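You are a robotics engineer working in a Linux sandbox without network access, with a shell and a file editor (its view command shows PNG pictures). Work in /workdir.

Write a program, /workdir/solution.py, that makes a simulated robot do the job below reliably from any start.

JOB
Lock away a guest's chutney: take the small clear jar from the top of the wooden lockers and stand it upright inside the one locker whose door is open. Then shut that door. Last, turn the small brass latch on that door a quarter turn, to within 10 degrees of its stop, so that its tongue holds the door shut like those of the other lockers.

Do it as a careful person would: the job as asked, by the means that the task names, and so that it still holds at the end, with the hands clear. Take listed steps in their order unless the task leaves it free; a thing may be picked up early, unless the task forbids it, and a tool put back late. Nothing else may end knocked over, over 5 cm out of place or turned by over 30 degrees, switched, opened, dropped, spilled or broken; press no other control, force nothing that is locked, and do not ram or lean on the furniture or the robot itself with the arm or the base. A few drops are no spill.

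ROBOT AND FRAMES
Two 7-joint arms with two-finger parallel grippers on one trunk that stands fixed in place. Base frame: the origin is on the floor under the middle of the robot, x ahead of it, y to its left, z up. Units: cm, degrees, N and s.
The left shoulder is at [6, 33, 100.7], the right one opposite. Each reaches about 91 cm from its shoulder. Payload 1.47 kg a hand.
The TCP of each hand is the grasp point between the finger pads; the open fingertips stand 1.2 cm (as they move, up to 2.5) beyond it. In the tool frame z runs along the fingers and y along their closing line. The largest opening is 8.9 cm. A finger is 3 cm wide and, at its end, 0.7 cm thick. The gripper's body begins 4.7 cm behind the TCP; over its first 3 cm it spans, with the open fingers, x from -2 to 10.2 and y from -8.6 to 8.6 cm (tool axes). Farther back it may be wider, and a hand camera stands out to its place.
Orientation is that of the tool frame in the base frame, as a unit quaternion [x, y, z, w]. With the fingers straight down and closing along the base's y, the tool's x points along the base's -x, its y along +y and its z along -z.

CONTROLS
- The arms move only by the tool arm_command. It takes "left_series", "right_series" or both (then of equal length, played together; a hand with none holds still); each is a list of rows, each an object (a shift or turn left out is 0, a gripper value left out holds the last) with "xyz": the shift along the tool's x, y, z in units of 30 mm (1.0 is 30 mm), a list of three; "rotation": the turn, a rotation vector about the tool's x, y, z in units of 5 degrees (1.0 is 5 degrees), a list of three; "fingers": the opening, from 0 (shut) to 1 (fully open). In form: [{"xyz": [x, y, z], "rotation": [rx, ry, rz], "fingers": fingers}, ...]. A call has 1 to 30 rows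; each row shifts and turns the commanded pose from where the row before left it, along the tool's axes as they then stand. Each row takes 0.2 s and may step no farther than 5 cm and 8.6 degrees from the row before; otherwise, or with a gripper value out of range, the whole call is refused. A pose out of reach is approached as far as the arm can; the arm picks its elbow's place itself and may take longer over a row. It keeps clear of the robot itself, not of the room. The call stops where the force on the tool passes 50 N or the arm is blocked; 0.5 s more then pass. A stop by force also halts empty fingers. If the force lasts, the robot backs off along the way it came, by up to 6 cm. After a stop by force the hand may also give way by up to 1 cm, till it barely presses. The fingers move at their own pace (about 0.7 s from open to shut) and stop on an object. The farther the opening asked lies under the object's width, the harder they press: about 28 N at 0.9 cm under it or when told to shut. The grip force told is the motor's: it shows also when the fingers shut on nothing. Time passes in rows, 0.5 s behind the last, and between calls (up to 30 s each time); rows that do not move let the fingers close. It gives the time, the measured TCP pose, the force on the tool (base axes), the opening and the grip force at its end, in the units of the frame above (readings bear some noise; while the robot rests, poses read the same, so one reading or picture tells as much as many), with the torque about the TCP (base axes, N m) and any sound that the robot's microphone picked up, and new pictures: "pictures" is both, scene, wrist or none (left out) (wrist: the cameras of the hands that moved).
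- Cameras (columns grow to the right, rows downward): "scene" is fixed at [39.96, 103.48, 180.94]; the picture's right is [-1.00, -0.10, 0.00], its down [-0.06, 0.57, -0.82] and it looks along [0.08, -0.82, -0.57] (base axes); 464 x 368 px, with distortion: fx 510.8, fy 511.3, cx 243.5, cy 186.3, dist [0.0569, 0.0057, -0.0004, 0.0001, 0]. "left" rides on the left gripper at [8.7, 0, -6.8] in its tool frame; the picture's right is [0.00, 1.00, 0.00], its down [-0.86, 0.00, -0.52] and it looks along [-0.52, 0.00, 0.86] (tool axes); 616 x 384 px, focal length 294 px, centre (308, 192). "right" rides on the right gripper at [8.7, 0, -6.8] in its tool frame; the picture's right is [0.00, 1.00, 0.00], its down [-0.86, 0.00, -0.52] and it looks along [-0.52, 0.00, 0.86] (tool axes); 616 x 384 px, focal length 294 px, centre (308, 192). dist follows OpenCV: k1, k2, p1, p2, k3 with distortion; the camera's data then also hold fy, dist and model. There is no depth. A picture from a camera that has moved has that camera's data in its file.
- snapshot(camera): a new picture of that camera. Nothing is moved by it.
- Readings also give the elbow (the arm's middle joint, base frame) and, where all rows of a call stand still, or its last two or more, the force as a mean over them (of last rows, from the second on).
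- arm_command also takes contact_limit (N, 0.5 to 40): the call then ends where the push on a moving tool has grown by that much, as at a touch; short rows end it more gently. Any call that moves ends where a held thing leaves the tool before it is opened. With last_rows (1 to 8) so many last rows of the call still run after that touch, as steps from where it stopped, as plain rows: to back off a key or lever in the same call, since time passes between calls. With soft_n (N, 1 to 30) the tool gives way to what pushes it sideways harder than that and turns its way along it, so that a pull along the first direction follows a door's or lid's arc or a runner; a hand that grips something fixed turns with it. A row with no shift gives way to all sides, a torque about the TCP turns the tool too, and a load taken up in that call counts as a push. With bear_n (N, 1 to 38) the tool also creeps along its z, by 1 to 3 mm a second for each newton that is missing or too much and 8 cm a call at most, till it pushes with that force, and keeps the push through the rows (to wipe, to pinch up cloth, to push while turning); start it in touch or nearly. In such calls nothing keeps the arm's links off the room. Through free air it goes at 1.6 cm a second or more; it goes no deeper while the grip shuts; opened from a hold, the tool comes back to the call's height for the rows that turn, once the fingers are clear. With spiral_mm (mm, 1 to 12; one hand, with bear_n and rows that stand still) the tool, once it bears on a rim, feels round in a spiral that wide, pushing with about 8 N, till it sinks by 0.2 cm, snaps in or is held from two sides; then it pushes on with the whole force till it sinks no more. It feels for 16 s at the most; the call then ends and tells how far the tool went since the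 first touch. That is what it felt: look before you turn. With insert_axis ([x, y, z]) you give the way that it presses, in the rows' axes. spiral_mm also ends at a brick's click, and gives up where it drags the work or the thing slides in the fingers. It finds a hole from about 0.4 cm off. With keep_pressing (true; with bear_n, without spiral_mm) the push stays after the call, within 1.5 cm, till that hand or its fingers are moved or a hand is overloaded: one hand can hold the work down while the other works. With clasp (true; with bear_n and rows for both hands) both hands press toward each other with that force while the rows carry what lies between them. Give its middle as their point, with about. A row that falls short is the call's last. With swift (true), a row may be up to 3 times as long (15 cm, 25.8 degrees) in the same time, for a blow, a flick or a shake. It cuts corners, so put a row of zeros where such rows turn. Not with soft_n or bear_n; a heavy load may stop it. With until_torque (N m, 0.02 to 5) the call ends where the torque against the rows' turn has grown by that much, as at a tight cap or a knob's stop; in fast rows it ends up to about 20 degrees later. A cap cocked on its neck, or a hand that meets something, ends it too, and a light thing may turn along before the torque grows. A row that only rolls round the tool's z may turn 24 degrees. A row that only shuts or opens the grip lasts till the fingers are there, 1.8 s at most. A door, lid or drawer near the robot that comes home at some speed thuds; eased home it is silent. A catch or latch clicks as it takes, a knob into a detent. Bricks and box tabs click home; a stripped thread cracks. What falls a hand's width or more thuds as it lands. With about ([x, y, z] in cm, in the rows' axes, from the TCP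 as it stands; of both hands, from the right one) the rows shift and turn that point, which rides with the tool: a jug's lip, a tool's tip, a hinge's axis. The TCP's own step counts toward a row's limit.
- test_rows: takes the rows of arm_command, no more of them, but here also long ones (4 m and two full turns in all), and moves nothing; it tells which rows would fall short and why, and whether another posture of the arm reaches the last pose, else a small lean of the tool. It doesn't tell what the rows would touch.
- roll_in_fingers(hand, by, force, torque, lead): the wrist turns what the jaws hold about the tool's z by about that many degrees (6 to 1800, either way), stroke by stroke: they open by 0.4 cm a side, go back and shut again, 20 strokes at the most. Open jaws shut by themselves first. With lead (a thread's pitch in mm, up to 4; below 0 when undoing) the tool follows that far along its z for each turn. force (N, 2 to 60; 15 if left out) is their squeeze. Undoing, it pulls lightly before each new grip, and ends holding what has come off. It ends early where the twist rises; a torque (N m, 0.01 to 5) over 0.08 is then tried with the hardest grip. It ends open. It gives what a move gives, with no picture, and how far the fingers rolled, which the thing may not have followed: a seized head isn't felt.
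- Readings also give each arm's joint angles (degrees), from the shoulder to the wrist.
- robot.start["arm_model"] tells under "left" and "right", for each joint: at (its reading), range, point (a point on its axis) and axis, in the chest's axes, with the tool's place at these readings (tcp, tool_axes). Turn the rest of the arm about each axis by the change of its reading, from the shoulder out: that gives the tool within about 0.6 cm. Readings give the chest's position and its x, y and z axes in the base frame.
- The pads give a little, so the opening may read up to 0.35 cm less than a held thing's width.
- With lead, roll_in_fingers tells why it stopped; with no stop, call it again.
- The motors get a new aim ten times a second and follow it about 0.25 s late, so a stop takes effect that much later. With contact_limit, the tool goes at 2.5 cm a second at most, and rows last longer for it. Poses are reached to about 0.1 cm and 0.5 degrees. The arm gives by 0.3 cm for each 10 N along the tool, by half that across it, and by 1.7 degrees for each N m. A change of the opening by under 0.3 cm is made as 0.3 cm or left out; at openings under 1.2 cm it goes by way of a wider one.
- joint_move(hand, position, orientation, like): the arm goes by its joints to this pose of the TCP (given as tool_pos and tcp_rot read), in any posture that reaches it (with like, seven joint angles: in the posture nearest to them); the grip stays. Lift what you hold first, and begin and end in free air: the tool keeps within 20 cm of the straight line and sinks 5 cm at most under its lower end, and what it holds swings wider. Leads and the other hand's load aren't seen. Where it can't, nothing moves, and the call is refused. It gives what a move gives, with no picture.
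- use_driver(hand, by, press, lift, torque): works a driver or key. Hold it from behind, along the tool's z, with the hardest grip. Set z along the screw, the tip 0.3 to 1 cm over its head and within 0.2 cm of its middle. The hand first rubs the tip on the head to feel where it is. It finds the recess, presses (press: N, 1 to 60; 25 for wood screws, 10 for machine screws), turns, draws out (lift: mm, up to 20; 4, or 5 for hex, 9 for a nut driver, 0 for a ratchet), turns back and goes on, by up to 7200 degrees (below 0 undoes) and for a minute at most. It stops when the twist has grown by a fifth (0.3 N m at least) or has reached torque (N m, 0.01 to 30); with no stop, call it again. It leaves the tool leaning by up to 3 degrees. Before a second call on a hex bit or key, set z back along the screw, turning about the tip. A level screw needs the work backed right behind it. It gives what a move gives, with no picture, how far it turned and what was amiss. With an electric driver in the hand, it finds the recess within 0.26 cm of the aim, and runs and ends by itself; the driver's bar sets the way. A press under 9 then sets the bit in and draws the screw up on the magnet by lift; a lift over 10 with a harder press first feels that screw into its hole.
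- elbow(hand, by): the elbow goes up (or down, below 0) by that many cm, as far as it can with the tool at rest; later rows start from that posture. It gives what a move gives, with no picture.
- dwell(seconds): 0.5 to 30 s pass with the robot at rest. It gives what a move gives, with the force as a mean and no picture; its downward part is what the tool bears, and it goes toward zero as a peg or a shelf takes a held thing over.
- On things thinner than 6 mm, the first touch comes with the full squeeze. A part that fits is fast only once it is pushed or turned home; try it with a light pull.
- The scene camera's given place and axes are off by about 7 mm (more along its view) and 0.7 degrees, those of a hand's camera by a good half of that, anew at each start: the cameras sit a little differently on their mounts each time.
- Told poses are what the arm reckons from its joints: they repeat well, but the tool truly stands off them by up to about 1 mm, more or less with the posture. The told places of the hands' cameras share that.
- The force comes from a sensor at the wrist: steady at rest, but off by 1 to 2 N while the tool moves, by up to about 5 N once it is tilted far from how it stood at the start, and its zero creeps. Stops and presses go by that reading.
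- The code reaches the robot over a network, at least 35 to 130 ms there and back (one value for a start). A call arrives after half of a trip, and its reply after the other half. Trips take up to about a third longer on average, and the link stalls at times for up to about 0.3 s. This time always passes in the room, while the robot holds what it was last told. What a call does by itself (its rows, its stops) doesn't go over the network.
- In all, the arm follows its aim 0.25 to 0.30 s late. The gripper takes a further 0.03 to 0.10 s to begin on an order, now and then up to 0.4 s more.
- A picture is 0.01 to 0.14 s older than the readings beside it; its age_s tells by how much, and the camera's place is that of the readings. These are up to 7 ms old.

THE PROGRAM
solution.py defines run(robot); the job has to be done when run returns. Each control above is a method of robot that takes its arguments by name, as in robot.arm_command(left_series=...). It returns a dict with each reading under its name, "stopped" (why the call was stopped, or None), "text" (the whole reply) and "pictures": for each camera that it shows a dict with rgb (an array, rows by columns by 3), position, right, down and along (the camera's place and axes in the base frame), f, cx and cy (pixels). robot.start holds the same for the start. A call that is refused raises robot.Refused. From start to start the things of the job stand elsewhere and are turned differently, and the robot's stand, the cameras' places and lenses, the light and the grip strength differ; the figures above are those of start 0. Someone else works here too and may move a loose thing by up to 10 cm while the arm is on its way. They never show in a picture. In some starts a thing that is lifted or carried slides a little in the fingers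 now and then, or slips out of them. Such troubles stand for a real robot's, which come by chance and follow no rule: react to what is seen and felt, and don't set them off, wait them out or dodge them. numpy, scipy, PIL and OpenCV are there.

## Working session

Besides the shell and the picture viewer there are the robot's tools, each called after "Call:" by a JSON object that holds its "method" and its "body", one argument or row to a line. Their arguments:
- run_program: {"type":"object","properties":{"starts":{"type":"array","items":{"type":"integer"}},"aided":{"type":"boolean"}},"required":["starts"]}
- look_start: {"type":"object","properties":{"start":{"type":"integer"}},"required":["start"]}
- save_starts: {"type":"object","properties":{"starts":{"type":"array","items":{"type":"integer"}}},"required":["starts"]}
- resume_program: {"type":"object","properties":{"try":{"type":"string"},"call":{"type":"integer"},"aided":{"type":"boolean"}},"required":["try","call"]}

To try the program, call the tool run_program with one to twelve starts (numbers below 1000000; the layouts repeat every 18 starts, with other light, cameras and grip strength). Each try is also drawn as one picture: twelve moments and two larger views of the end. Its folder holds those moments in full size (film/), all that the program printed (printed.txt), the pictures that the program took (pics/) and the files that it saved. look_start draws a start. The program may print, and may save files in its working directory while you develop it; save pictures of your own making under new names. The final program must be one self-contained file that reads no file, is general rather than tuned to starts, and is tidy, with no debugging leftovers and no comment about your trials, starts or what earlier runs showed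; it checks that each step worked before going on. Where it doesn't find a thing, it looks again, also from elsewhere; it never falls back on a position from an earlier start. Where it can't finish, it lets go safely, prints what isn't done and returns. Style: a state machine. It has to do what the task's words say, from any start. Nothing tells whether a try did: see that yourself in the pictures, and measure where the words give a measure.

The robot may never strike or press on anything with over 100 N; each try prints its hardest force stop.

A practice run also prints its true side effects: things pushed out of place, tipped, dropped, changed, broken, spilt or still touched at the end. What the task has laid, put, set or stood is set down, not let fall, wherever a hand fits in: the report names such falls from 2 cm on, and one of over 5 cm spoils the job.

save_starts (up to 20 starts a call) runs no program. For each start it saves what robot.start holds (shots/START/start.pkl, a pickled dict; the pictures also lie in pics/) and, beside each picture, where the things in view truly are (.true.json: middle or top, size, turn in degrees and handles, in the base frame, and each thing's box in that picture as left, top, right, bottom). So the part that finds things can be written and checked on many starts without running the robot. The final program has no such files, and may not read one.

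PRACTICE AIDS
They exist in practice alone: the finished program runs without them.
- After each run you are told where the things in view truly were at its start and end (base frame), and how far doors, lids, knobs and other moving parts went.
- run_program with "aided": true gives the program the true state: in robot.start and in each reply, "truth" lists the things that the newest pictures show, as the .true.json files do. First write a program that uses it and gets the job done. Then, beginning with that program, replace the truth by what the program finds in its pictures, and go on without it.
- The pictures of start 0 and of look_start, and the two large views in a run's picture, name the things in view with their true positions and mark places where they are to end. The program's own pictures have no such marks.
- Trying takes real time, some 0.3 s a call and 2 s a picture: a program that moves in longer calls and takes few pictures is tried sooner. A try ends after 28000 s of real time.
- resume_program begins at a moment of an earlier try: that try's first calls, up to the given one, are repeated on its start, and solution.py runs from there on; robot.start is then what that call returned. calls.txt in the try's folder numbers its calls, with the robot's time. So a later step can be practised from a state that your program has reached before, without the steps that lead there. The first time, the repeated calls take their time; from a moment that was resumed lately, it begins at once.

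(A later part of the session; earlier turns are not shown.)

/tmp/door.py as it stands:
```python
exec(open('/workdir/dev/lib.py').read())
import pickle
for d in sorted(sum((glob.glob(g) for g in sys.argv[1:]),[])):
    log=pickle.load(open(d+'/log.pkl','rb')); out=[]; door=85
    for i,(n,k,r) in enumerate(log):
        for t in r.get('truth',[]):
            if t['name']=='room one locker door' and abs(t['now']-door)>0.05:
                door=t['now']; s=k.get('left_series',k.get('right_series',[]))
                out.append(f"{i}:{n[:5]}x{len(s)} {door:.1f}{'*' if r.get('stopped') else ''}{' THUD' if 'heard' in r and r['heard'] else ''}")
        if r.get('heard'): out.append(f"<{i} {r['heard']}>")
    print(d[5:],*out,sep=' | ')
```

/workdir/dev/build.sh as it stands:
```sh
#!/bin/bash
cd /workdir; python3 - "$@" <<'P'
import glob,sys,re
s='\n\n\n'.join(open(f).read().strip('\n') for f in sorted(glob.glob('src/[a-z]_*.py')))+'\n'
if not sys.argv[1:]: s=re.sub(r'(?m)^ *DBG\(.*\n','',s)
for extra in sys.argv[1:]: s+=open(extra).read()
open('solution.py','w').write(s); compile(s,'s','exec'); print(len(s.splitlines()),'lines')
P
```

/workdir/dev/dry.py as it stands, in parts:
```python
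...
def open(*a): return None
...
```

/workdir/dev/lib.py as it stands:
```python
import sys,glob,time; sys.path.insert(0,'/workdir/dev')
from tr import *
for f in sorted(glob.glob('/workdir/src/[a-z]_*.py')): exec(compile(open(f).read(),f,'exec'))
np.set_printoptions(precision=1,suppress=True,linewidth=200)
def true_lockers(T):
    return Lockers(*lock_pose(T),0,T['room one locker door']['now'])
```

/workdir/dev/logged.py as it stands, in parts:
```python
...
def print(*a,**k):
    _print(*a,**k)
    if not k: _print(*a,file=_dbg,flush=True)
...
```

```bash
cd /workdir && export OMP_NUM_THREADS=1; grep agreement runs/033_start2002/dbg.txt | sed 's/np.float64//g' | cut -c1-170; python3 /tmp/door.py 'runs/03[23]_*'; grep short runs/03[23]_*/dbg.txt
```

```text
   agreement ((0.7950469684030743), (0.6153846153846154)) Lockers(x=(57.18353208290125), y=(18.051840817352463), yaw=(0.07040909251726035), bay=0, swing=(85.2093798854395
   agreement ((0.8145973154362416), (0.8064516129032258)) Lockers(x=(57.177658203589615), y=(18.051705531401375), yaw=(0.04565865620235523), bay=0, swing=(85.117701607049
   agreement ((0.8327205882352942), (0.8333333333333334)) Lockers(x=(57.210042480625035), y=(18.094557622975543), yaw=(0.030801369238908468), bay=0, swing=(85.02846856516
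   agreement ((0.8257575757575758), (0.8904109589041096)) Lockers(x=(57.202174406502245), y=(18.156234398678254), yaw=(0.0682133724692756), bay=0, swing=(85.0255092724140
   agreement ((0.8163522012578617), (0.875)) Lockers(x=(57.301040739738525), y=(18.131770748365206), yaw=(0.0005001824605305824), bay=0, swing=(85.02583481085983))
032_start1012 | 79:arm_cx30 46.5 | 80:arm_cx20 6.2 | 81:arm_cx26 -0.0*
032_start2100 | 83:arm_cx30 46.4 | 84:arm_cx20 5.7 | 85:arm_cx26 -0.0*
032_start2112 | 126:arm_cx30 44.6 | 127:arm_cx19 5.5 | 128:arm_cx23 -0.0*
032_start2125 | 57:arm_cx30 44.8 | 58:arm_cx19 6.2 | 59:arm_cx24 -0.0* THUD | <59 thud>
032_start2139 | 54:arm_cx30 44.4 | 55:arm_cx19 6.1 | 56:arm_cx23 -0.0* | 82:arm_cx4 0.1 | 83:dwellx0 0.0
033_start2002 | 92:arm_cx30 44.6 | 93:arm_cx19 6.0 | 94:arm_cx29 -0.0*
runs/032_start1012/dbg.txt:   short -0.12
runs/032_start2100/dbg.txt:   short -0.02
runs/032_start2112/dbg.txt:   short -0.04
runs/032_start2112/dbg.txt:   short 0.06
runs/032_start2125/dbg.txt:   short -0.12
runs/032_start2139/dbg.txt:   short -0.08
runs/033_start2002/dbg.txt:   short 0.11
```

```bash
cd /workdir && rm -rf src_v4 && cp -r src src_v4 && dev/build.sh && awk 'length>120' solution.py; grep -n -i -E "DBG|truth|open\(|pickle|trial|start [0-9]|layout" solution.py; tail -4 solution.py; md5sum solution.py; cp solution.py /tmp/solution_final_a.py
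```

```text
1558 lines


def run(robot):
    Job(robot).run()
17b690c7fb8e32b9b26c6e5289819548  solution.py
```

Call:
{"method": "run_program", "body": {
  "starts": [3006,3007,3008,3009,3010,3011,3012,3013,3014]
}}

```text
start 3006: the program ran to its end; ended at 243 s after 183 calls; force stops 0; side effects: none; picture: runs/034_start3006/film.png
truly, at the start (base frame, cm): chutney jar middle [69.3, -24.7, 110.5], turned -106.0 degrees; room one locker top [81.2, -13.3, 73.6], turned -45.0 degrees; room one locker door middle [69.4, 16.4, 88.8], turned to 85.0 degrees (shut 0.0, open 95.0); room one locker latch middle [60.7, 24.6, 92.3], turned to 90.0 degrees (shut 0.0, open 90.0); room four drawer middle [41.2, -56.5, 131.7], slid to 0.0 (shut 0.0, open 8.9); room six drawer middle [41.2, -56.5, 123.0], slid to 0.0 (shut 0.0, open 8.9); room two drawer middle [41.2, -56.5, 140.4], slid to 0.0 (shut 0.0, open 8.9); room eight drawer middle [41.2, -56.5, 114.3], slid to 0.0 (shut 0.0, open 8.9); room eight key middle [43.2, -58.5, 113.4], turned -135.0 degrees; room three drawer middle [55.4, -42.2, 131.7], slid to 0.0 (shut 0.0, open 8.9); room five drawer middle [55.4, -42.2, 123.0], slid to 0.0 (shut 0.0, open 8.9); room one drawer middle [55.4, -42.2, 140.4], slid to 0.0 (shut 0.0, open 8.9); room seven drawer middle [55.4, -42.2, 114.3], slid to 0.0 (shut 0.0, open 8.9); room seven key middle [57.5, -44.2, 113.4], turned -135.0 degrees; room three locker latch middle [20.2, -54.2, 92.6], turned to 0.0 degrees (shut 0.0, open 90.0); room three locker door middle [29.3, -46.0, 88.8], turned to 0.0 degrees (shut 0.0, open 95.0)
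truly, at the end (base frame, cm): chutney jar middle [77.1, -11.2, 78.5], turned -91.0 degrees; room one locker top [81.2, -13.3, 73.6], turned -45.0 degrees; room one locker door middle [71.7, -3.5, 88.8], turned to 0.0 degrees (shut 0.0, open 95.0); room one locker latch middle [62.6, -11.7, 92.6], turned to 0.0 degrees (shut 0.0, open 90.0); room two drawer middle [41.2, -56.5, 140.4], slid to 0.0 (shut 0.0, open 8.9); room four drawer middle [41.2, -56.5, 131.7], slid to 0.0 (shut 0.0, open 8.9); room six drawer middle [41.2, -56.5, 123.0], slid to 0.0 (shut 0.0, open 8.9); room eight drawer middle [41.2, -56.5, 114.3], slid to 0.0 (shut 0.0, open 8.9)
truly, parts that move: room one locker door turns from 0 (shut) to 95 (open) degrees: 85 at the start, -0 to 85 on the way, 0 at the end; room one locker latch turns from 0 (shut) to 90 (open) degrees: 90 at the start, -0 to 90 on the way, 0 at the end; room four drawer slides from 0 (shut) to 89 (open) mm: 0 at the start, 0 to 0 on the way, 0 at the end; room six drawer slides from 0 (shut) to 89 (open) mm: 0 at the start, 0 to 0 on the way, 0 at the end; room two drawer slides from 0 (shut) to 89 (open) mm: 0 at the start, 0 to 0 on the way, 0 at the end; room eight drawer slides from 0 (shut) to 89 (open) mm: 0 at the start, 0 to 0 on the way, 0 at the end; room three drawer slides from 0 (shut) to 89 (open) mm: 0 at the start, 0 to 0 on the way, 0 at the end; room five drawer slides from 0 (shut) to 89 (open) mm: 0 at the start, 0 to 0 on the way, 0 at the end
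Setback in trying to carry the jar: it has slid down 3.6 cm in the fingers.
Setback in trying to carry the jar: it has slid down 3.2 cm in the fingers.
Done: the jar is locked away.

start 3007: the program ran to its end; ended at 191 s after 123 calls; force stops 0; side effects: none; picture: runs/034_start3007/film.png
truly, at the start (base frame, cm): chutney jar middle [79.8, -6.7, 110.5], turned 20.0 degrees; room one locker top [71.8, 3.0, 73.6], turned 0.0 degrees; room one locker door middle [42.5, 15.7, 88.8], turned to 85.0 degrees (shut 0.0, open 95.0); room one locker latch middle [30.5, 15.3, 92.3], turned to 90.0 degrees (shut 0.0, open 90.0); jackfruit tin middle [68.4, 9.0, 111.1], turned 0.0 degrees; room two locker door middle [58.2, -26.8, 88.8], turned to 0.0 degrees (shut 0.0, open 95.0); room five drawer middle [74.1, -35.7, 123.0], slid to 0.0 (shut 0.0, open 8.9); room three drawer middle [74.1, -35.7, 131.7], slid to 0.0 (shut 0.0, open 8.9); room seven drawer middle [74.1, -35.7, 114.3], slid to 0.0 (shut 0.0, open 8.9)
truly, at the end (base frame, cm): room one locker door middle [58.2, 3.2, 88.8], turned to 0.0 degrees (shut 0.0, open 95.0); room one locker latch middle [57.6, -9.1, 92.6], turned to -0.0 degrees (shut 0.0, open 90.0)
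truly, parts that move: room one locker door turns from 0 (shut) to 95 (open) degrees: 85 at the start, -0 to 85 on the way, 0 at the end; room one locker latch turns from 0 (shut) to 90 (open) degrees: 90 at the start, -0 to 90 on the way, -0 at the end; room two locker door turns from 0 (shut) to 95 (open) degrees: 0 at the start, 0 to 0 on the way, 0 at the end; room five drawer slides from 0 (shut) to 89 (open) mm: 0 at the start, 0 to 0 on the way, 0 at the end; room three drawer slides from 0 (shut) to 89 (open) mm: 0 at the start, 0 to 0 on the way, 0 at the end; room seven drawer slides from 0 (shut) to 89 (open) mm: 0 at the start, 0 to 0 on the way, 0 at the end; room one drawer slides from 0 (shut) to 89 (open) mm: 0 at the start, 0 to 0 on the way, 0 at the end; room two locker latch turns from 0 (shut) to 90 (open) degrees: 0 at the start, 0 to 0 on the way, 0 at the end
Setback in trying to take the jar: it is 6.6 cm from where it was.
Done: the jar is locked away.

start 3008: the program ran to its end; ended at 186 s after 116 calls; force stops 0; side effects: none; picture: runs/034_start3008/film.png
truly, at the start (base frame, cm): chutney jar middle [66.7, -6.8, 110.5], turned 105.0 degrees; room one locker top [71.8, 3.0, 73.6], turned 0.0 degrees; room one locker door middle [42.5, 15.7, 88.8], turned to 85.0 degrees (shut 0.0, open 95.0); room one locker latch middle [30.5, 15.3, 92.3], turned to 90.0 degrees (shut 0.0, open 90.0); room two locker door middle [58.2, -26.8, 88.8], turned to 0.0 degrees (shut 0.0, open 95.0); room five drawer middle [74.1, -35.7, 123.0], slid to 0.0 (shut 0.0, open 8.9); room three drawer middle [74.1, -35.7, 131.7], slid to 0.0 (shut 0.0, open 8.9); jackfruit tin middle [71.8, 15.0, 111.1], turned 0.0 degrees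; room seven drawer middle [74.1, -35.7, 114.3], slid to 0.0 (shut 0.0, open 8.9); room five key middle [76.9, -35.7, 122.1], turned -90.0 degrees
truly, at the end (base frame, cm): room one locker door middle [58.2, 3.2, 88.8], turned to 0.0 degrees (shut 0.0, open 95.0); room one locker latch middle [57.6, -9.1, 92.6], turned to -0.0 degrees (shut 0.0, open 90.0)
truly, parts that move: room one locker door turns from 0 (shut) to 95 (open) degrees: 85 at the start, -0 to 85 on the way, 0 at the end; room one locker latch turns from 0 (shut) to 90 (open) degrees: 90 at the start, -0 to 90 on the way, -0 at the end; room two locker door turns from 0 (shut) to 95 (open) degrees: 0 at the start, 0 to 0 on the way, 0 at the end; room five drawer slides from 0 (shut) to 89 (open) mm: 0 at the start, 0 to 0 on the way, 0 at the end; room three drawer slides from 0 (shut) to 89 (open) mm: 0 at the start, 0 to 0 on the way, 0 at the end; room seven drawer slides from 0 (shut) to 89 (open) mm: 0 at the start, 0 to 0 on the way, 0 at the end; room one drawer slides from 0 (shut) to 89 (open) mm: 0 at the start, 0 to 0 on the way, 0 at the end; room two locker latch turns from 0 (shut) to 90 (open) degrees: 0 at the start, 0 to 0 on the way, 0 at the end
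Done: the jar is locked away.

start 3009: the program ran to its end; ended at 217 s after 131 calls; force stops 0; side effects: none; picture: runs/034_start3009/film.png
truly, at the start (base frame, cm): chutney jar middle [62.5, -30.7, 110.5], turned 1.0 degrees; room one locker top [77.6, -16.8, 73.6], turned -45.0 degrees; room one locker door middle [65.9, 12.9, 88.8], turned to 85.0 degrees (shut 0.0, open 95.0); room one locker latch middle [57.2, 21.0, 92.3], turned to 90.0 degrees (shut 0.0, open 90.0); room four drawer middle [37.6, -60.1, 131.7], slid to 0.0 (shut 0.0, open 8.9); room two drawer middle [37.6, -60.1, 140.4], slid to 0.0 (shut 0.0, open 8.9); room six drawer middle [37.6, -60.1, 123.0], slid to 0.0 (shut 0.0, open 8.9); room eight drawer middle [37.6, -60.1, 114.3], slid to 0.0 (shut 0.0, open 8.9); room three drawer middle [51.9, -45.8, 131.7], slid to 0.0 (shut 0.0, open 8.9); room one drawer middle [51.9, -45.8, 140.4], slid to 0.0 (shut 0.0, open 8.9); room five drawer middle [51.9, -45.8, 123.0], slid to 0.0 (shut 0.0, open 8.9); room five key middle [53.9, -47.8, 122.1], turned -135.0 degrees; room seven drawer middle [51.9, -45.8, 114.3], slid to 0.0 (shut 0.0, open 8.9); room three locker latch middle [16.6, -57.7, 92.6], turned to 0.0 degrees (shut 0.0, open 90.0)
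truly, at the end (base frame, cm): chutney jar middle [76.9, -17.2, 78.5], turned -4.0 degrees; room one locker top [77.6, -16.8, 73.6], turned -45.0 degrees; room one locker door middle [68.1, -7.1, 88.8], turned to -0.0 degrees (shut 0.0, open 95.0); room one locker latch middle [59.0, -15.3, 92.6], turned to 0.0 degrees (shut 0.0, open 90.0); room four drawer middle [37.6, -60.1, 131.7], slid to 0.0 (shut 0.0, open 8.9); room two drawer middle [37.6, -60.1, 140.4], slid to 0.0 (shut 0.0, open 8.9); room six drawer middle [37.6, -60.1, 123.0], slid to 0.0 (shut 0.0, open 8.9); room three drawer middle [51.9, -45.8, 131.7], slid to 0.0 (shut 0.0, open 8.9); room one drawer middle [51.9, -45.8, 140.4], slid to 0.0 (shut 0.0, open 8.9); room five drawer middle [51.9, -45.8, 123.0], slid to 0.0 (shut 0.0, open 8.9); room eight drawer middle [37.6, -60.1, 114.3], slid to 0.0 (shut 0.0, open 8.9); room seven drawer middle [51.9, -45.8, 114.3], slid to 0.0 (shut 0.0, open 8.9); room two locker latch middle [37.8, -36.5, 92.6], turned to 0.0 degrees (shut 0.0, open 90.0)
truly, parts that move: room one locker door turns from 0 (shut) to 95 (open) degrees: 85 at the start, -0 to 85 on the way, -0 at the end; room one locker latch turns from 0 (shut) to 90 (open) degrees: 90 at the start, -0 to 90 on the way, 0 at the end; room four drawer slides from 0 (shut) to 89 (open) mm: 0 at the start, 0 to 0 on the way, 0 at the end; room two drawer slides from 0 (shut) to 89 (open) mm: 0 at the start, 0 to 0 on the way, 0 at the end; room six drawer slides from 0 (shut) to 89 (open) mm: 0 at the start, 0 to 0 on the way, 0 at the end; room eight drawer slides from 0 (shut) to 89 (open) mm: 0 at the start, 0 to 0 on the way, 0 at the end; room three drawer slides from 0 (shut) to 89 (open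) mm: 0 at the start, 0 to 0 on the way, 0 at the end; room one drawer slides from 0 (shut) to 89 (open) mm: 0 at the start, 0 to 0 on the way, 0 at the end
Setback in trying to take the jar: it is 7.2 cm from where it was.
Done: the jar is locked away.

start 3010: the program ran to its end; ended at 159 s after 104 calls; force stops 0; side effects: none; picture: runs/034_start3010/film.png
truly, at the start (base frame, cm): chutney jar middle [66.1, -12.6, 110.5], turned 160.0 degrees; room one locker top [71.8, 3.0, 73.6], turned 0.0 degrees; room one locker door middle [42.5, 15.7, 88.8], turned to 85.0 degrees (shut 0.0, open 95.0); room one locker latch middle [30.5, 15.3, 92.3], turned to 90.0 degrees (shut 0.0, open 90.0); jackfruit tin middle [71.8, -3.1, 111.1], turned 0.0 degrees; room two locker latch middle [57.6, -39.1, 92.6], turned to 0.0 degrees (shut 0.0, open 90.0)
truly, at the end (base frame, cm): room one locker door middle [58.2, 3.2, 88.8], turned to 0.0 degrees (shut 0.0, open 95.0); room one locker latch middle [57.6, -9.1, 92.6], turned to -0.0 degrees (shut 0.0, open 90.0)
truly, parts that move: room one locker door turns from 0 (shut) to 95 (open) degrees: 85 at the start, -0 to 85 on the way, 0 at the end; room one locker latch turns from 0 (shut) to 90 (open) degrees: 90 at the start, 0 to 90 on the way, -0 at the end; room two locker latch turns from 0 (shut) to 90 (open) degrees: 0 at the start, 0 to 0 on the way, 0 at the end; room three drawer slides from 0 (shut) to 89 (open) mm: 0 at the start, 0 to 0 on the way, 0 at the end; room five drawer slides from 0 (shut) to 89 (open) mm: 0 at the start, 0 to 0 on the way, 0 at the end; room one drawer slides from 0 (shut) to 89 (open) mm: 0 at the start, 0 to 0 on the way, 0 at the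 end; room seven drawer slides from 0 (shut) to 89 (open) mm: 0 at the start, 0 to 0 on the way, 0 at the end; room two locker door turns from 0 (shut) to 95 (open) degrees: 0 at the start, 0 to 0 on the way, 0 at the end
Done: the jar is locked away.

start 3011: the program ran to its end; ended at 221 s after 129 calls; force stops 0; side effects: none; picture: runs/034_start3011/film.png
truly, at the start (base frame, cm): chutney jar middle [67.7, -22.6, 110.5], turned -53.0 degrees; room one locker top [74.1, -20.3, 73.6], turned -45.0 degrees; room one locker door middle [62.4, 9.4, 88.8], turned to 85.0 degrees (shut 0.0, open 95.0); room one locker latch middle [53.6, 17.5, 92.3], turned to 90.0 degrees (shut 0.0, open 90.0); room six drawer middle [34.1, -63.6, 123.0], slid to 0.0 (shut 0.0, open 8.9); room four drawer middle [34.1, -63.6, 131.7], slid to 0.0 (shut 0.0, open 8.9); room eight drawer middle [34.1, -63.6, 114.3], slid to 0.0 (shut 0.0, open 8.9); room eight key middle [36.1, -65.6, 113.4], turned -135.0 degrees; room two drawer middle [34.1, -63.6, 140.4], slid to 0.0 (shut 0.0, open 8.9); room five drawer middle [48.4, -49.3, 123.0], slid to 0.0 (shut 0.0, open 8.9); room three drawer middle [48.4, -49.3, 131.7], slid to 0.0 (shut 0.0, open 8.9); room seven drawer middle [48.4, -49.3, 114.3], slid to 0.0 (shut 0.0, open 8.9); room one drawer middle [48.4, -49.3, 140.4], slid to 0.0 (shut 0.0, open 8.9); room seven key middle [50.4, -51.3, 113.4], turned -135.0 degrees; room two locker latch middle [34.3, -40.0, 92.6], turned to 0.0 degrees (shut 0.0, open 90.0); room three locker door middle [22.2, -53.0, 88.8], turned to 0.0 degrees (shut 0.0, open 95.0)
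truly, at the end (base frame, cm): chutney jar middle [74.9, -20.7, 78.5], turned -49.0 degrees; room one locker top [74.1, -20.3, 73.6], turned -45.0 degrees; room one locker door middle [64.6, -10.6, 88.8], turned to 0.0 degrees (shut 0.0, open 95.0); room one locker latch middle [55.5, -18.8, 92.6], turned to -0.0 degrees (shut 0.0, open 90.0); room four drawer middle [34.1, -63.6, 131.7], slid to 0.0 (shut 0.0, open 8.9); room two drawer middle [34.1, -63.6, 140.4], slid to 0.0 (shut 0.0, open 8.9); room six drawer middle [34.1, -63.6, 123.0], slid to 0.0 (shut 0.0, open 8.9); room eight drawer middle [34.1, -63.6, 114.3], slid to 0.0 (shut 0.0, open 8.9); room three drawer middle [48.4, -49.3, 131.7], slid to 0.0 (shut 0.0, open 8.9); room one drawer middle [48.4, -49.3, 140.4], slid to 0.0 (shut 0.0, open 8.9); room five drawer middle [48.4, -49.3, 123.0], slid to 0.0 (shut 0.0, open 8.9); room seven drawer middle [48.4, -49.3, 114.3], slid to 0.0 (shut 0.0, open 8.9); room three locker latch middle [13.1, -61.3, 92.6], turned to 0.0 degrees (shut 0.0, open 90.0); room two locker latch middle [34.3, -40.0, 92.6], turned to 0.0 degrees (shut 0.0, open 90.0)
truly, parts that move: room one locker door turns from 0 (shut) to 95 (open) degrees: 85 at the start, -0 to 85 on the way, 0 at the end; room one locker latch turns from 0 (shut) to 90 (open) degrees: 90 at the start, -0 to 90 on the way, -0 at the end; room six drawer slides from 0 (shut) to 89 (open) mm: 0 at the start, 0 to 0 on the way, 0 at the end; room four drawer slides from 0 (shut) to 89 (open) mm: 0 at the start, 0 to 0 on the way, 0 at the end; room eight drawer slides from 0 (shut) to 89 (open) mm: 0 at the start, 0 to 0 on the way, 0 at the end; room two drawer slides from 0 (shut) to 89 (open) mm: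 0 at the start, 0 to 0 on the way, 0 at the end; room five drawer slides from 0 (shut) to 89 (open) mm: 0 at the start, 0 to 0 on the way, 0 at the end; room three drawer slides from 0 (shut) to 89 (open) mm: 0 at the start, 0 to 0 on the way, 0 at the end
Done: the jar is locked away.

start 3012: the program ran to its end; ended at 166 s after 108 calls; force stops 0; side effects: none; picture: runs/034_start3012/film.png
truly, at the start (base frame, cm): chutney jar middle [76.0, -9.1, 110.5], turned -12.0 degrees; room one locker top [66.8, -2.0, 73.6], turned 0.0 degrees; room one locker door middle [37.5, 10.7, 88.8], turned to 85.0 degrees (shut 0.0, open 95.0); room one locker latch middle [25.5, 10.3, 92.3], turned to 90.0 degrees (shut 0.0, open 90.0); jackfruit tin middle [62.9, 4.0, 111.1], turned 0.0 degrees
truly, at the end (base frame, cm): room one locker door middle [53.2, -1.8, 88.8], turned to 0.0 degrees (shut 0.0, open 95.0); room one locker latch middle [52.6, -14.1, 92.6], turned to 0.0 degrees (shut 0.0, open 90.0); room one drawer middle [69.1, -40.7, 140.4], slid to 0.0 (shut 0.0, open 8.9); room two drawer middle [69.1, -60.9, 140.4], slid to 0.0 (shut 0.0, open 8.9); room three drawer middle [69.1, -40.7, 131.7], slid to 0.0 (shut 0.0, open 8.9)
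truly, parts that move: room one locker door turns from 0 (shut) to 95 (open) degrees: 85 at the start, -0 to 85 on the way, 0 at the end; room one locker latch turns from 0 (shut) to 90 (open) degrees: 90 at the start, 0 to 90 on the way, 0 at the end; room three drawer slides from 0 (shut) to 89 (open) mm: 0 at the start, 0 to 0 on the way, 0 at the end; room five drawer slides from 0 (shut) to 89 (open) mm: 0 at the start, 0 to 0 on the way, 0 at the end; room one drawer slides from 0 (shut) to 89 (open) mm: 0 at the start, 0 to 0 on the way, 0 at the end; room seven drawer slides from 0 (shut) to 89 (open) mm: 0 at the start, 0 to 0 on the way, 0 at the end; room two locker door turns from 0 (shut) to 95 (open) degrees: 0 at the start, 0 to 0 on the way, 0 at the end; room two locker latch turns from 0 (shut) to 90 (open) degrees: 0 at the start, 0 to 0 on the way, 0 at the end
Done: the jar is locked away.

start 3013: the program ran to its end; ended at 103 s after 83 calls; force stops 0; side effects: spice jar tipped; spice jar on the floor; spice jar was dropped, not set down; picture: runs/034_start3013/film.png
truly, at the start (base frame, cm): chutney jar middle [66.7, -38.7, 110.5], turned -49.0 degrees; room one locker top [77.6, -23.9, 73.6], turned -45.0 degrees; room one locker door middle [65.9, 5.8, 88.8], turned to 85.0 degrees (shut 0.0, open 95.0); room one locker latch middle [57.2, 14.0, 92.3], turned to 90.0 degrees (shut 0.0, open 90.0); room six drawer middle [37.6, -67.1, 123.0], slid to 0.0 (shut 0.0, open 8.9); room four drawer middle [37.6, -67.1, 131.7], slid to 0.0 (shut 0.0, open 8.9); room eight drawer middle [37.6, -67.1, 114.3], slid to 0.0 (shut 0.0, open 8.9); room two drawer middle [37.6, -67.1, 140.4], slid to 0.0 (shut 0.0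, open 8.9); room five drawer middle [51.9, -52.9, 123.0], slid to 0.0 (shut 0.0, open 8.9); room three drawer middle [51.9, -52.9, 131.7], slid to 0.0 (shut 0.0, open 8.9); room seven drawer middle [51.9, -52.9, 114.3], slid to 0.0 (shut 0.0, open 8.9); room one drawer middle [51.9, -52.9, 140.4], slid to 0.0 (shut 0.0, open 8.9); room three locker latch middle [16.6, -64.8, 92.6], turned to 0.0 degrees (shut 0.0, open 90.0); room three locker door middle [25.7, -56.6, 88.8], turned to 0.0 degrees (shut 0.0, open 95.0); room two locker latch middle [37.8, -43.6, 92.6], turned to 0.0 degrees (shut 0.0, open 90.0)
truly, at the end (base frame, cm): chutney jar middle [80.9, 67.0, 3.1], turned -67.0 degrees; room one locker top [77.6, -23.9, 73.6], turned -45.0 degrees; room one locker door middle [65.9, 5.8, 88.8], turned to 85.0 degrees (shut 0.0, open 95.0); room one locker latch middle [57.2, 14.0, 92.3], turned to 90.0 degrees (shut 0.0, open 90.0); room four drawer middle [37.6, -67.1, 131.7], slid to 0.0 (shut 0.0, open 8.9); room two drawer middle [37.6, -67.1, 140.4], slid to 0.0 (shut 0.0, open 8.9); room three drawer middle [51.9, -52.9, 131.7], slid to 0.0 (shut 0.0, open 8.9); room one drawer middle [51.9, -52.9, 140.4], slid to 0.0 (shut 0.0, open 8.9); room six drawer middle [37.6, -67.1, 123.0], slid to 0.0 (shut 0.0, open 8.9); room five drawer middle [51.9, -52.9, 123.0], slid to 0.0 (shut 0.0, open 8.9); room eight drawer middle [37.6, -67.1, 114.3], slid to 0.0 (shut 0.0, open 8.9); room seven drawer middle [51.9, -52.9, 114.3], slid to 0.0 (shut 0.0, open 8.9); room seven key middle [53.9, -54.8, 113.4], turned -135.0 degrees; room two locker latch middle [37.8, -43.6, 92.6], turned to 0.0 degrees (shut 0.0, open 90.0)
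truly, parts that move: room one locker door turns from 0 (shut) to 95 (open) degrees: 85 at the start, 85 to 85 on the way, 85 at the end; room one locker latch turns from 0 (shut) to 90 (open) degrees: 90 at the start, 90 to 90 on the way, 90 at the end; room six drawer slides from 0 (shut) to 89 (open) mm: 0 at the start, 0 to 0 on the way, 0 at the end; room four drawer slides from 0 (shut) to 89 (open) mm: 0 at the start, 0 to 0 on the way, 0 at the end; room eight drawer slides from 0 (shut) to 89 (open) mm: 0 at the start, 0 to 0 on the way, 0 at the end; room two drawer slides from 0 (shut) to 89 (open) mm: 0 at the start, 0 to 0 on the way, 0 at the end; room five drawer slides from 0 (shut) to 89 (open) mm: 0 at the start, 0 to 0 on the way, 0 at the end; room three drawer slides from 0 (shut) to 89 (open) mm: 0 at the start, 0 to 0 on the way, 0 at the end
Setback in trying to carry the jar: the right hand was stopped in row 3 (right hand): the held thing left the tool; the commanded pose is now the measured one.
The jar is seen upright neither on the lockers nor in the open one.
Not done: the jar is not in the locker; the door is not shut; the latch is not turned.

start 3014: the program ran to its end; ended at 181 s after 117 calls; force stops 0; side effects: none; picture: runs/034_start3014/film.png
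truly, at the start (base frame, cm): chutney jar middle [60.7, 38.4, 110.5], turned -104.0 degrees; room one locker top [66.8, 38.0, 73.6], turned 0.0 degrees; room one locker door middle [37.5, 50.7, 88.8], turned to 85.0 degrees (shut 0.0, open 95.0); room one locker latch middle [25.5, 50.3, 92.3], turned to 90.0 degrees (shut 0.0, open 90.0); room five drawer middle [69.1, -0.7, 123.0], slid to 0.0 (shut 0.0, open 8.9); room three drawer middle [69.1, -0.7, 131.7], slid to 0.0 (shut 0.0, open 8.9); room two locker latch middle [52.6, -4.1, 92.6], turned to 0.0 degrees (shut 0.0, open 90.0); room seven drawer middle [69.1, -0.7, 114.3], slid to 0.0 (shut 0.0, open 8.9); room one drawer middle [69.1, -0.7, 140.4], slid to 0.0 (shut 0.0, open 8.9); room two locker door middle [53.2, 8.2, 88.8], turned to 0.0 degrees (shut 0.0, open 95.0); room six drawer middle [69.1, -20.9, 123.0], slid to 0.0 (shut 0.0, open 8.9)
truly, at the end (base frame, cm): chutney jar middle [66.2, 42.3, 78.5], turned -147.0 degrees; room one locker top [66.8, 38.0, 73.6], turned 0.0 degrees; room one locker door middle [53.2, 38.2, 88.8], turned to -0.0 degrees (shut 0.0, open 95.0); room one locker latch middle [52.6, 25.9, 92.6], turned to -0.0 degrees (shut 0.0, open 90.0); room two drawer middle [69.1, -20.9, 140.4], slid to 0.0 (shut 0.0, open 8.9); room four drawer middle [69.1, -20.9, 131.7], slid to 0.0 (shut 0.0, open 8.9); room six drawer middle [69.1, -20.9, 123.0], slid to 0.0 (shut 0.0, open 8.9)
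truly, parts that move: room one locker door turns from 0 (shut) to 95 (open) degrees: 85 at the start, -0 to 85 on the way, -0 at the end; room one locker latch turns from 0 (shut) to 90 (open) degrees: 90 at the start, -0 to 90 on the way, -0 at the end; room five drawer slides from 0 (shut) to 89 (open) mm: 0 at the start, 0 to 0 on the way, 0 at the end; room three drawer slides from 0 (shut) to 89 (open) mm: 0 at the start, 0 to 0 on the way, 0 at the end; room two locker latch turns from 0 (shut) to 90 (open) degrees: 0 at the start, 0 to 0 on the way, 0 at the end; room seven drawer slides from 0 (shut) to 89 (open) mm: 0 at the start, 0 to 0 on the way, 0 at the end; room one drawer slides from 0 (shut) to 89 (open) mm: 0 at the start, 0 to 0 on the way, 0 at the end; room two locker door turns from 0 (shut) to 95 (open) degrees: 0 at the start, 0 to 0 on the way, 0 at the end
Done: the jar is locked away.
```

```bash
cd /workdir; md5sum solution.py; ls runs | tail -15; ls runs/034_start3013 runs/034_start3013/*/ | head -80; cat runs/034_start3013/calls.txt | cut -c1-260; cat runs/034_start3013/printed.txt
```

```text
17b690c7fb8e32b9b26c6e5289819548  solution.py
032_start1012
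032_start2100
032_start2112
032_start2125
032_start2139
033_start2002
034_start3006
034_start3007
034_start3008
034_start3009
034_start3010
034_start3011
034_start3012
034_start3013
034_start3014
runs/034_start3013:
calls.txt
film
film.png
pics
printed.txt
solution.py

runs/034_start3013/film/:
00_0s.png
01_17s.png
02_28s.png
03_35s.png
04_47s.png
05_50s.png
06_61s.png
07_68s.png
08_80s.png
09_87s.png
10_93s.png
11_103s.png

runs/034_start3013/pics/:
000_left.json
000_left.png
000_right.json
000_right.png
000_scene.json
000_scene.png
020_scene.json
020_scene.png
021_right.json
021_right.png
023_right.json
023_right.png
025_right.json
025_right.png
027_right.json
027_right.png
030_right.json
030_right.png
032_right.json
032_right.png
035_right.json
035_right.png
038_right.json
038_right.png
040_right.json
040_right.png
043_scene.json
043_scene.png
044_right.json
044_right.png
046_scene.json
046_scene.png
047_right.json
047_right.png
052_scene.json
052_scene.png
053_right.json
053_right.png
056_scene.json
056_scene.png
057_right.json
057_right.png
063_scene.json
063_scene.png
064_right.json
064_right.png
076_scene.json
076_scene.png
077_right.json
077_right.png
083_scene.json
083_scene.png
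084_right.json
084_right.png
087_scene.json
087_scene.png
088_right.json
1 9.7 s joint_move
2 11.0 s joint_move
3 12.9 s joint_move
4 14.1 s joint_move
5 16.7 s arm_command
6 18.1 s joint_move
7 19.8 s joint_move
8 20.9 s joint_move
9 22.0 s joint_move
10 23.7 s joint_move
11 24.7 s joint_move
12 25.6 s joint_move
13 26.7 s joint_move
14 27.9 s joint_move
15 29.1 s arm_command
16 29.3 s snapshot
17 29.3 s snapshot
18 30.9 s arm_command
19 31.0 s snapshot
20 32.7 s arm_command
21 32.7 s snapshot
22 34.1 s arm_command
23 34.2 s snapshot
24 35.3 s arm_command
25 35.3 s snapshot
26 36.4 s arm_command
27 36.5 s snapshot
28 38.3 s arm_command
29 39.2 s arm_command
30 39.3 s snapshot
31 41.4 s arm_command
32 41.4 s snapshot
33 45.7 s arm_command
34 45.7 s snapshot
35 46.8 s arm_command
36 46.9 s snapshot
37 46.9 s snapshot
38 49.8 s arm_command
39 49.8 s snapshot
40 49.9 s snapshot
41 52.5 s joint_move
42 54.3 s joint_move
43 56.3 s arm_command
44 56.3 s snapshot
45 56.4 s snapshot
46 59.2 s joint_move
47 61.1 s joint_move
48 61.2 s snapshot
49 61.2 s snapshot
50 64.1 s joint_move
51 65.4 s joint_move
52 66.8 s joint_move
53 68.0 s joint_move
54 68.1 s snapshot
55 68.1 s snapshot
56 71.2 s joint_move
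57 72.4 s joint_move
58 74.4 s joint_move
59 75.6 s joint_move
60 76.8 s joint_move
61 78.0 s joint_move
62 79.0 s joint_move
63 80.0 s joint_move
64 81.4 s joint_move
65 81.4 s snapshot
66 81.5 s snapshot
67 84.2 s joint_move
68 85.5 s joint_move
69 87.3 s joint_move
70 88.3 s joint_move
71 88.4 s snapshot
72 88.5 s snapshot
73 91.6 s joint_move
74 92.8 s arm_command
75 92.8 s snapshot
76 92.9 s snapshot
77 94.6 s arm_command
78 95.8 s joint_move
79 97.6 s joint_move
80 98.7 s joint_move
81 99.8 s joint_move
82 100.9 s joint_move
83 102.9 s joint_move
Setback in trying to carry the jar: the right hand was stopped in row 3 (right hand): the held thing left the tool; the commanded pose is now the measured one.
The jar is seen upright neither on the lockers nor in the open one.
Not done: the jar is not in the locker; the door is not shut; the latch is not turned.
```

View /workdir/runs/034_start3013/film.png

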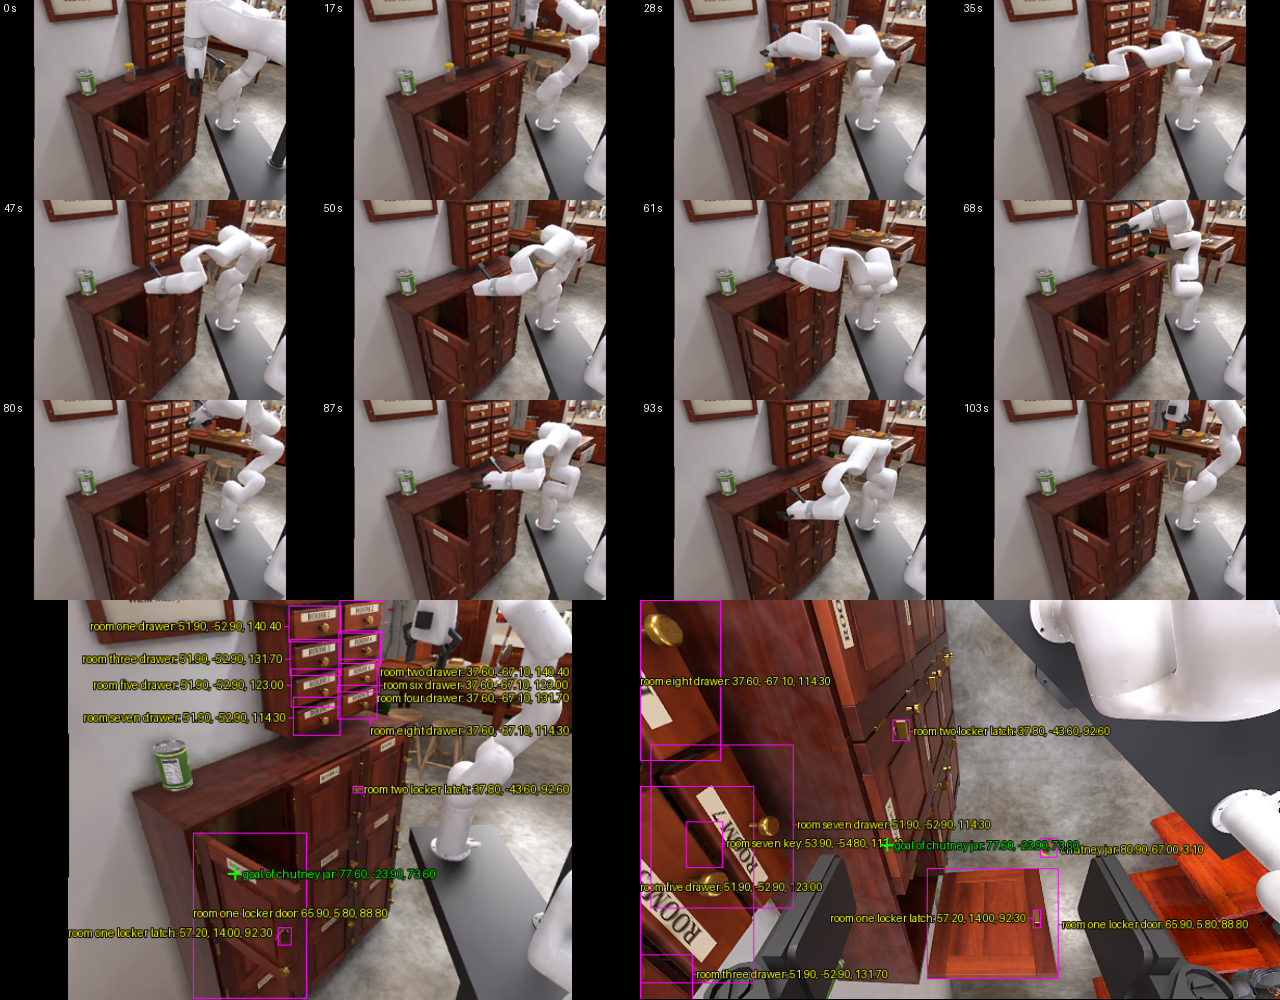

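```bash
cd /workdir; python3 -c "
from PIL import Image
import glob
fs=['030_right','032_right','035_right','038_right','040_right','044_right']
W=Image.new('RGB',(616*3,384*2))
for i,f in enumerate(fs):
    W.paste(Image.open(f'runs/034_start3013/pics/{f}.png'),(616*(i%3),384*(i//3)))
W.save('/tmp/m3013.png')
"; for f in 030 032 035 038 040 044; do python3 -c "
import json;d=json.load(open('runs/034_start3013/pics/${f}_right.json'));print('$f',d.get('position'),d.get('along'))"; done; wc -l src/*.py
```

```text
030 [64.28, -32.95, 121.46] [0.2219, -0.542, -0.8106]
032 [65.13, -35.6, 120.42] [0.2287, -0.5353, -0.8131]
035 [65.12, -35.47, 123.26] [0.2303, -0.5419, -0.8083]
038 [64.12, -32.55, 124.73] [0.2305, -0.5422, -0.808]
040 [51.45, -15.3, 124.85] [0.3619, -0.458, -0.812]
044 [53.99, -12.79, 124.02] [0.398, -0.4314, -0.8096]
  231 src/a_geometry.py
  200 src/b_planning.py
  257 src/c_paths.py
  269 src/d_vision.py
  133 src/d_wthings.py
   92 src/e_body.py
  376 src/f_job.py
 1558 total
```

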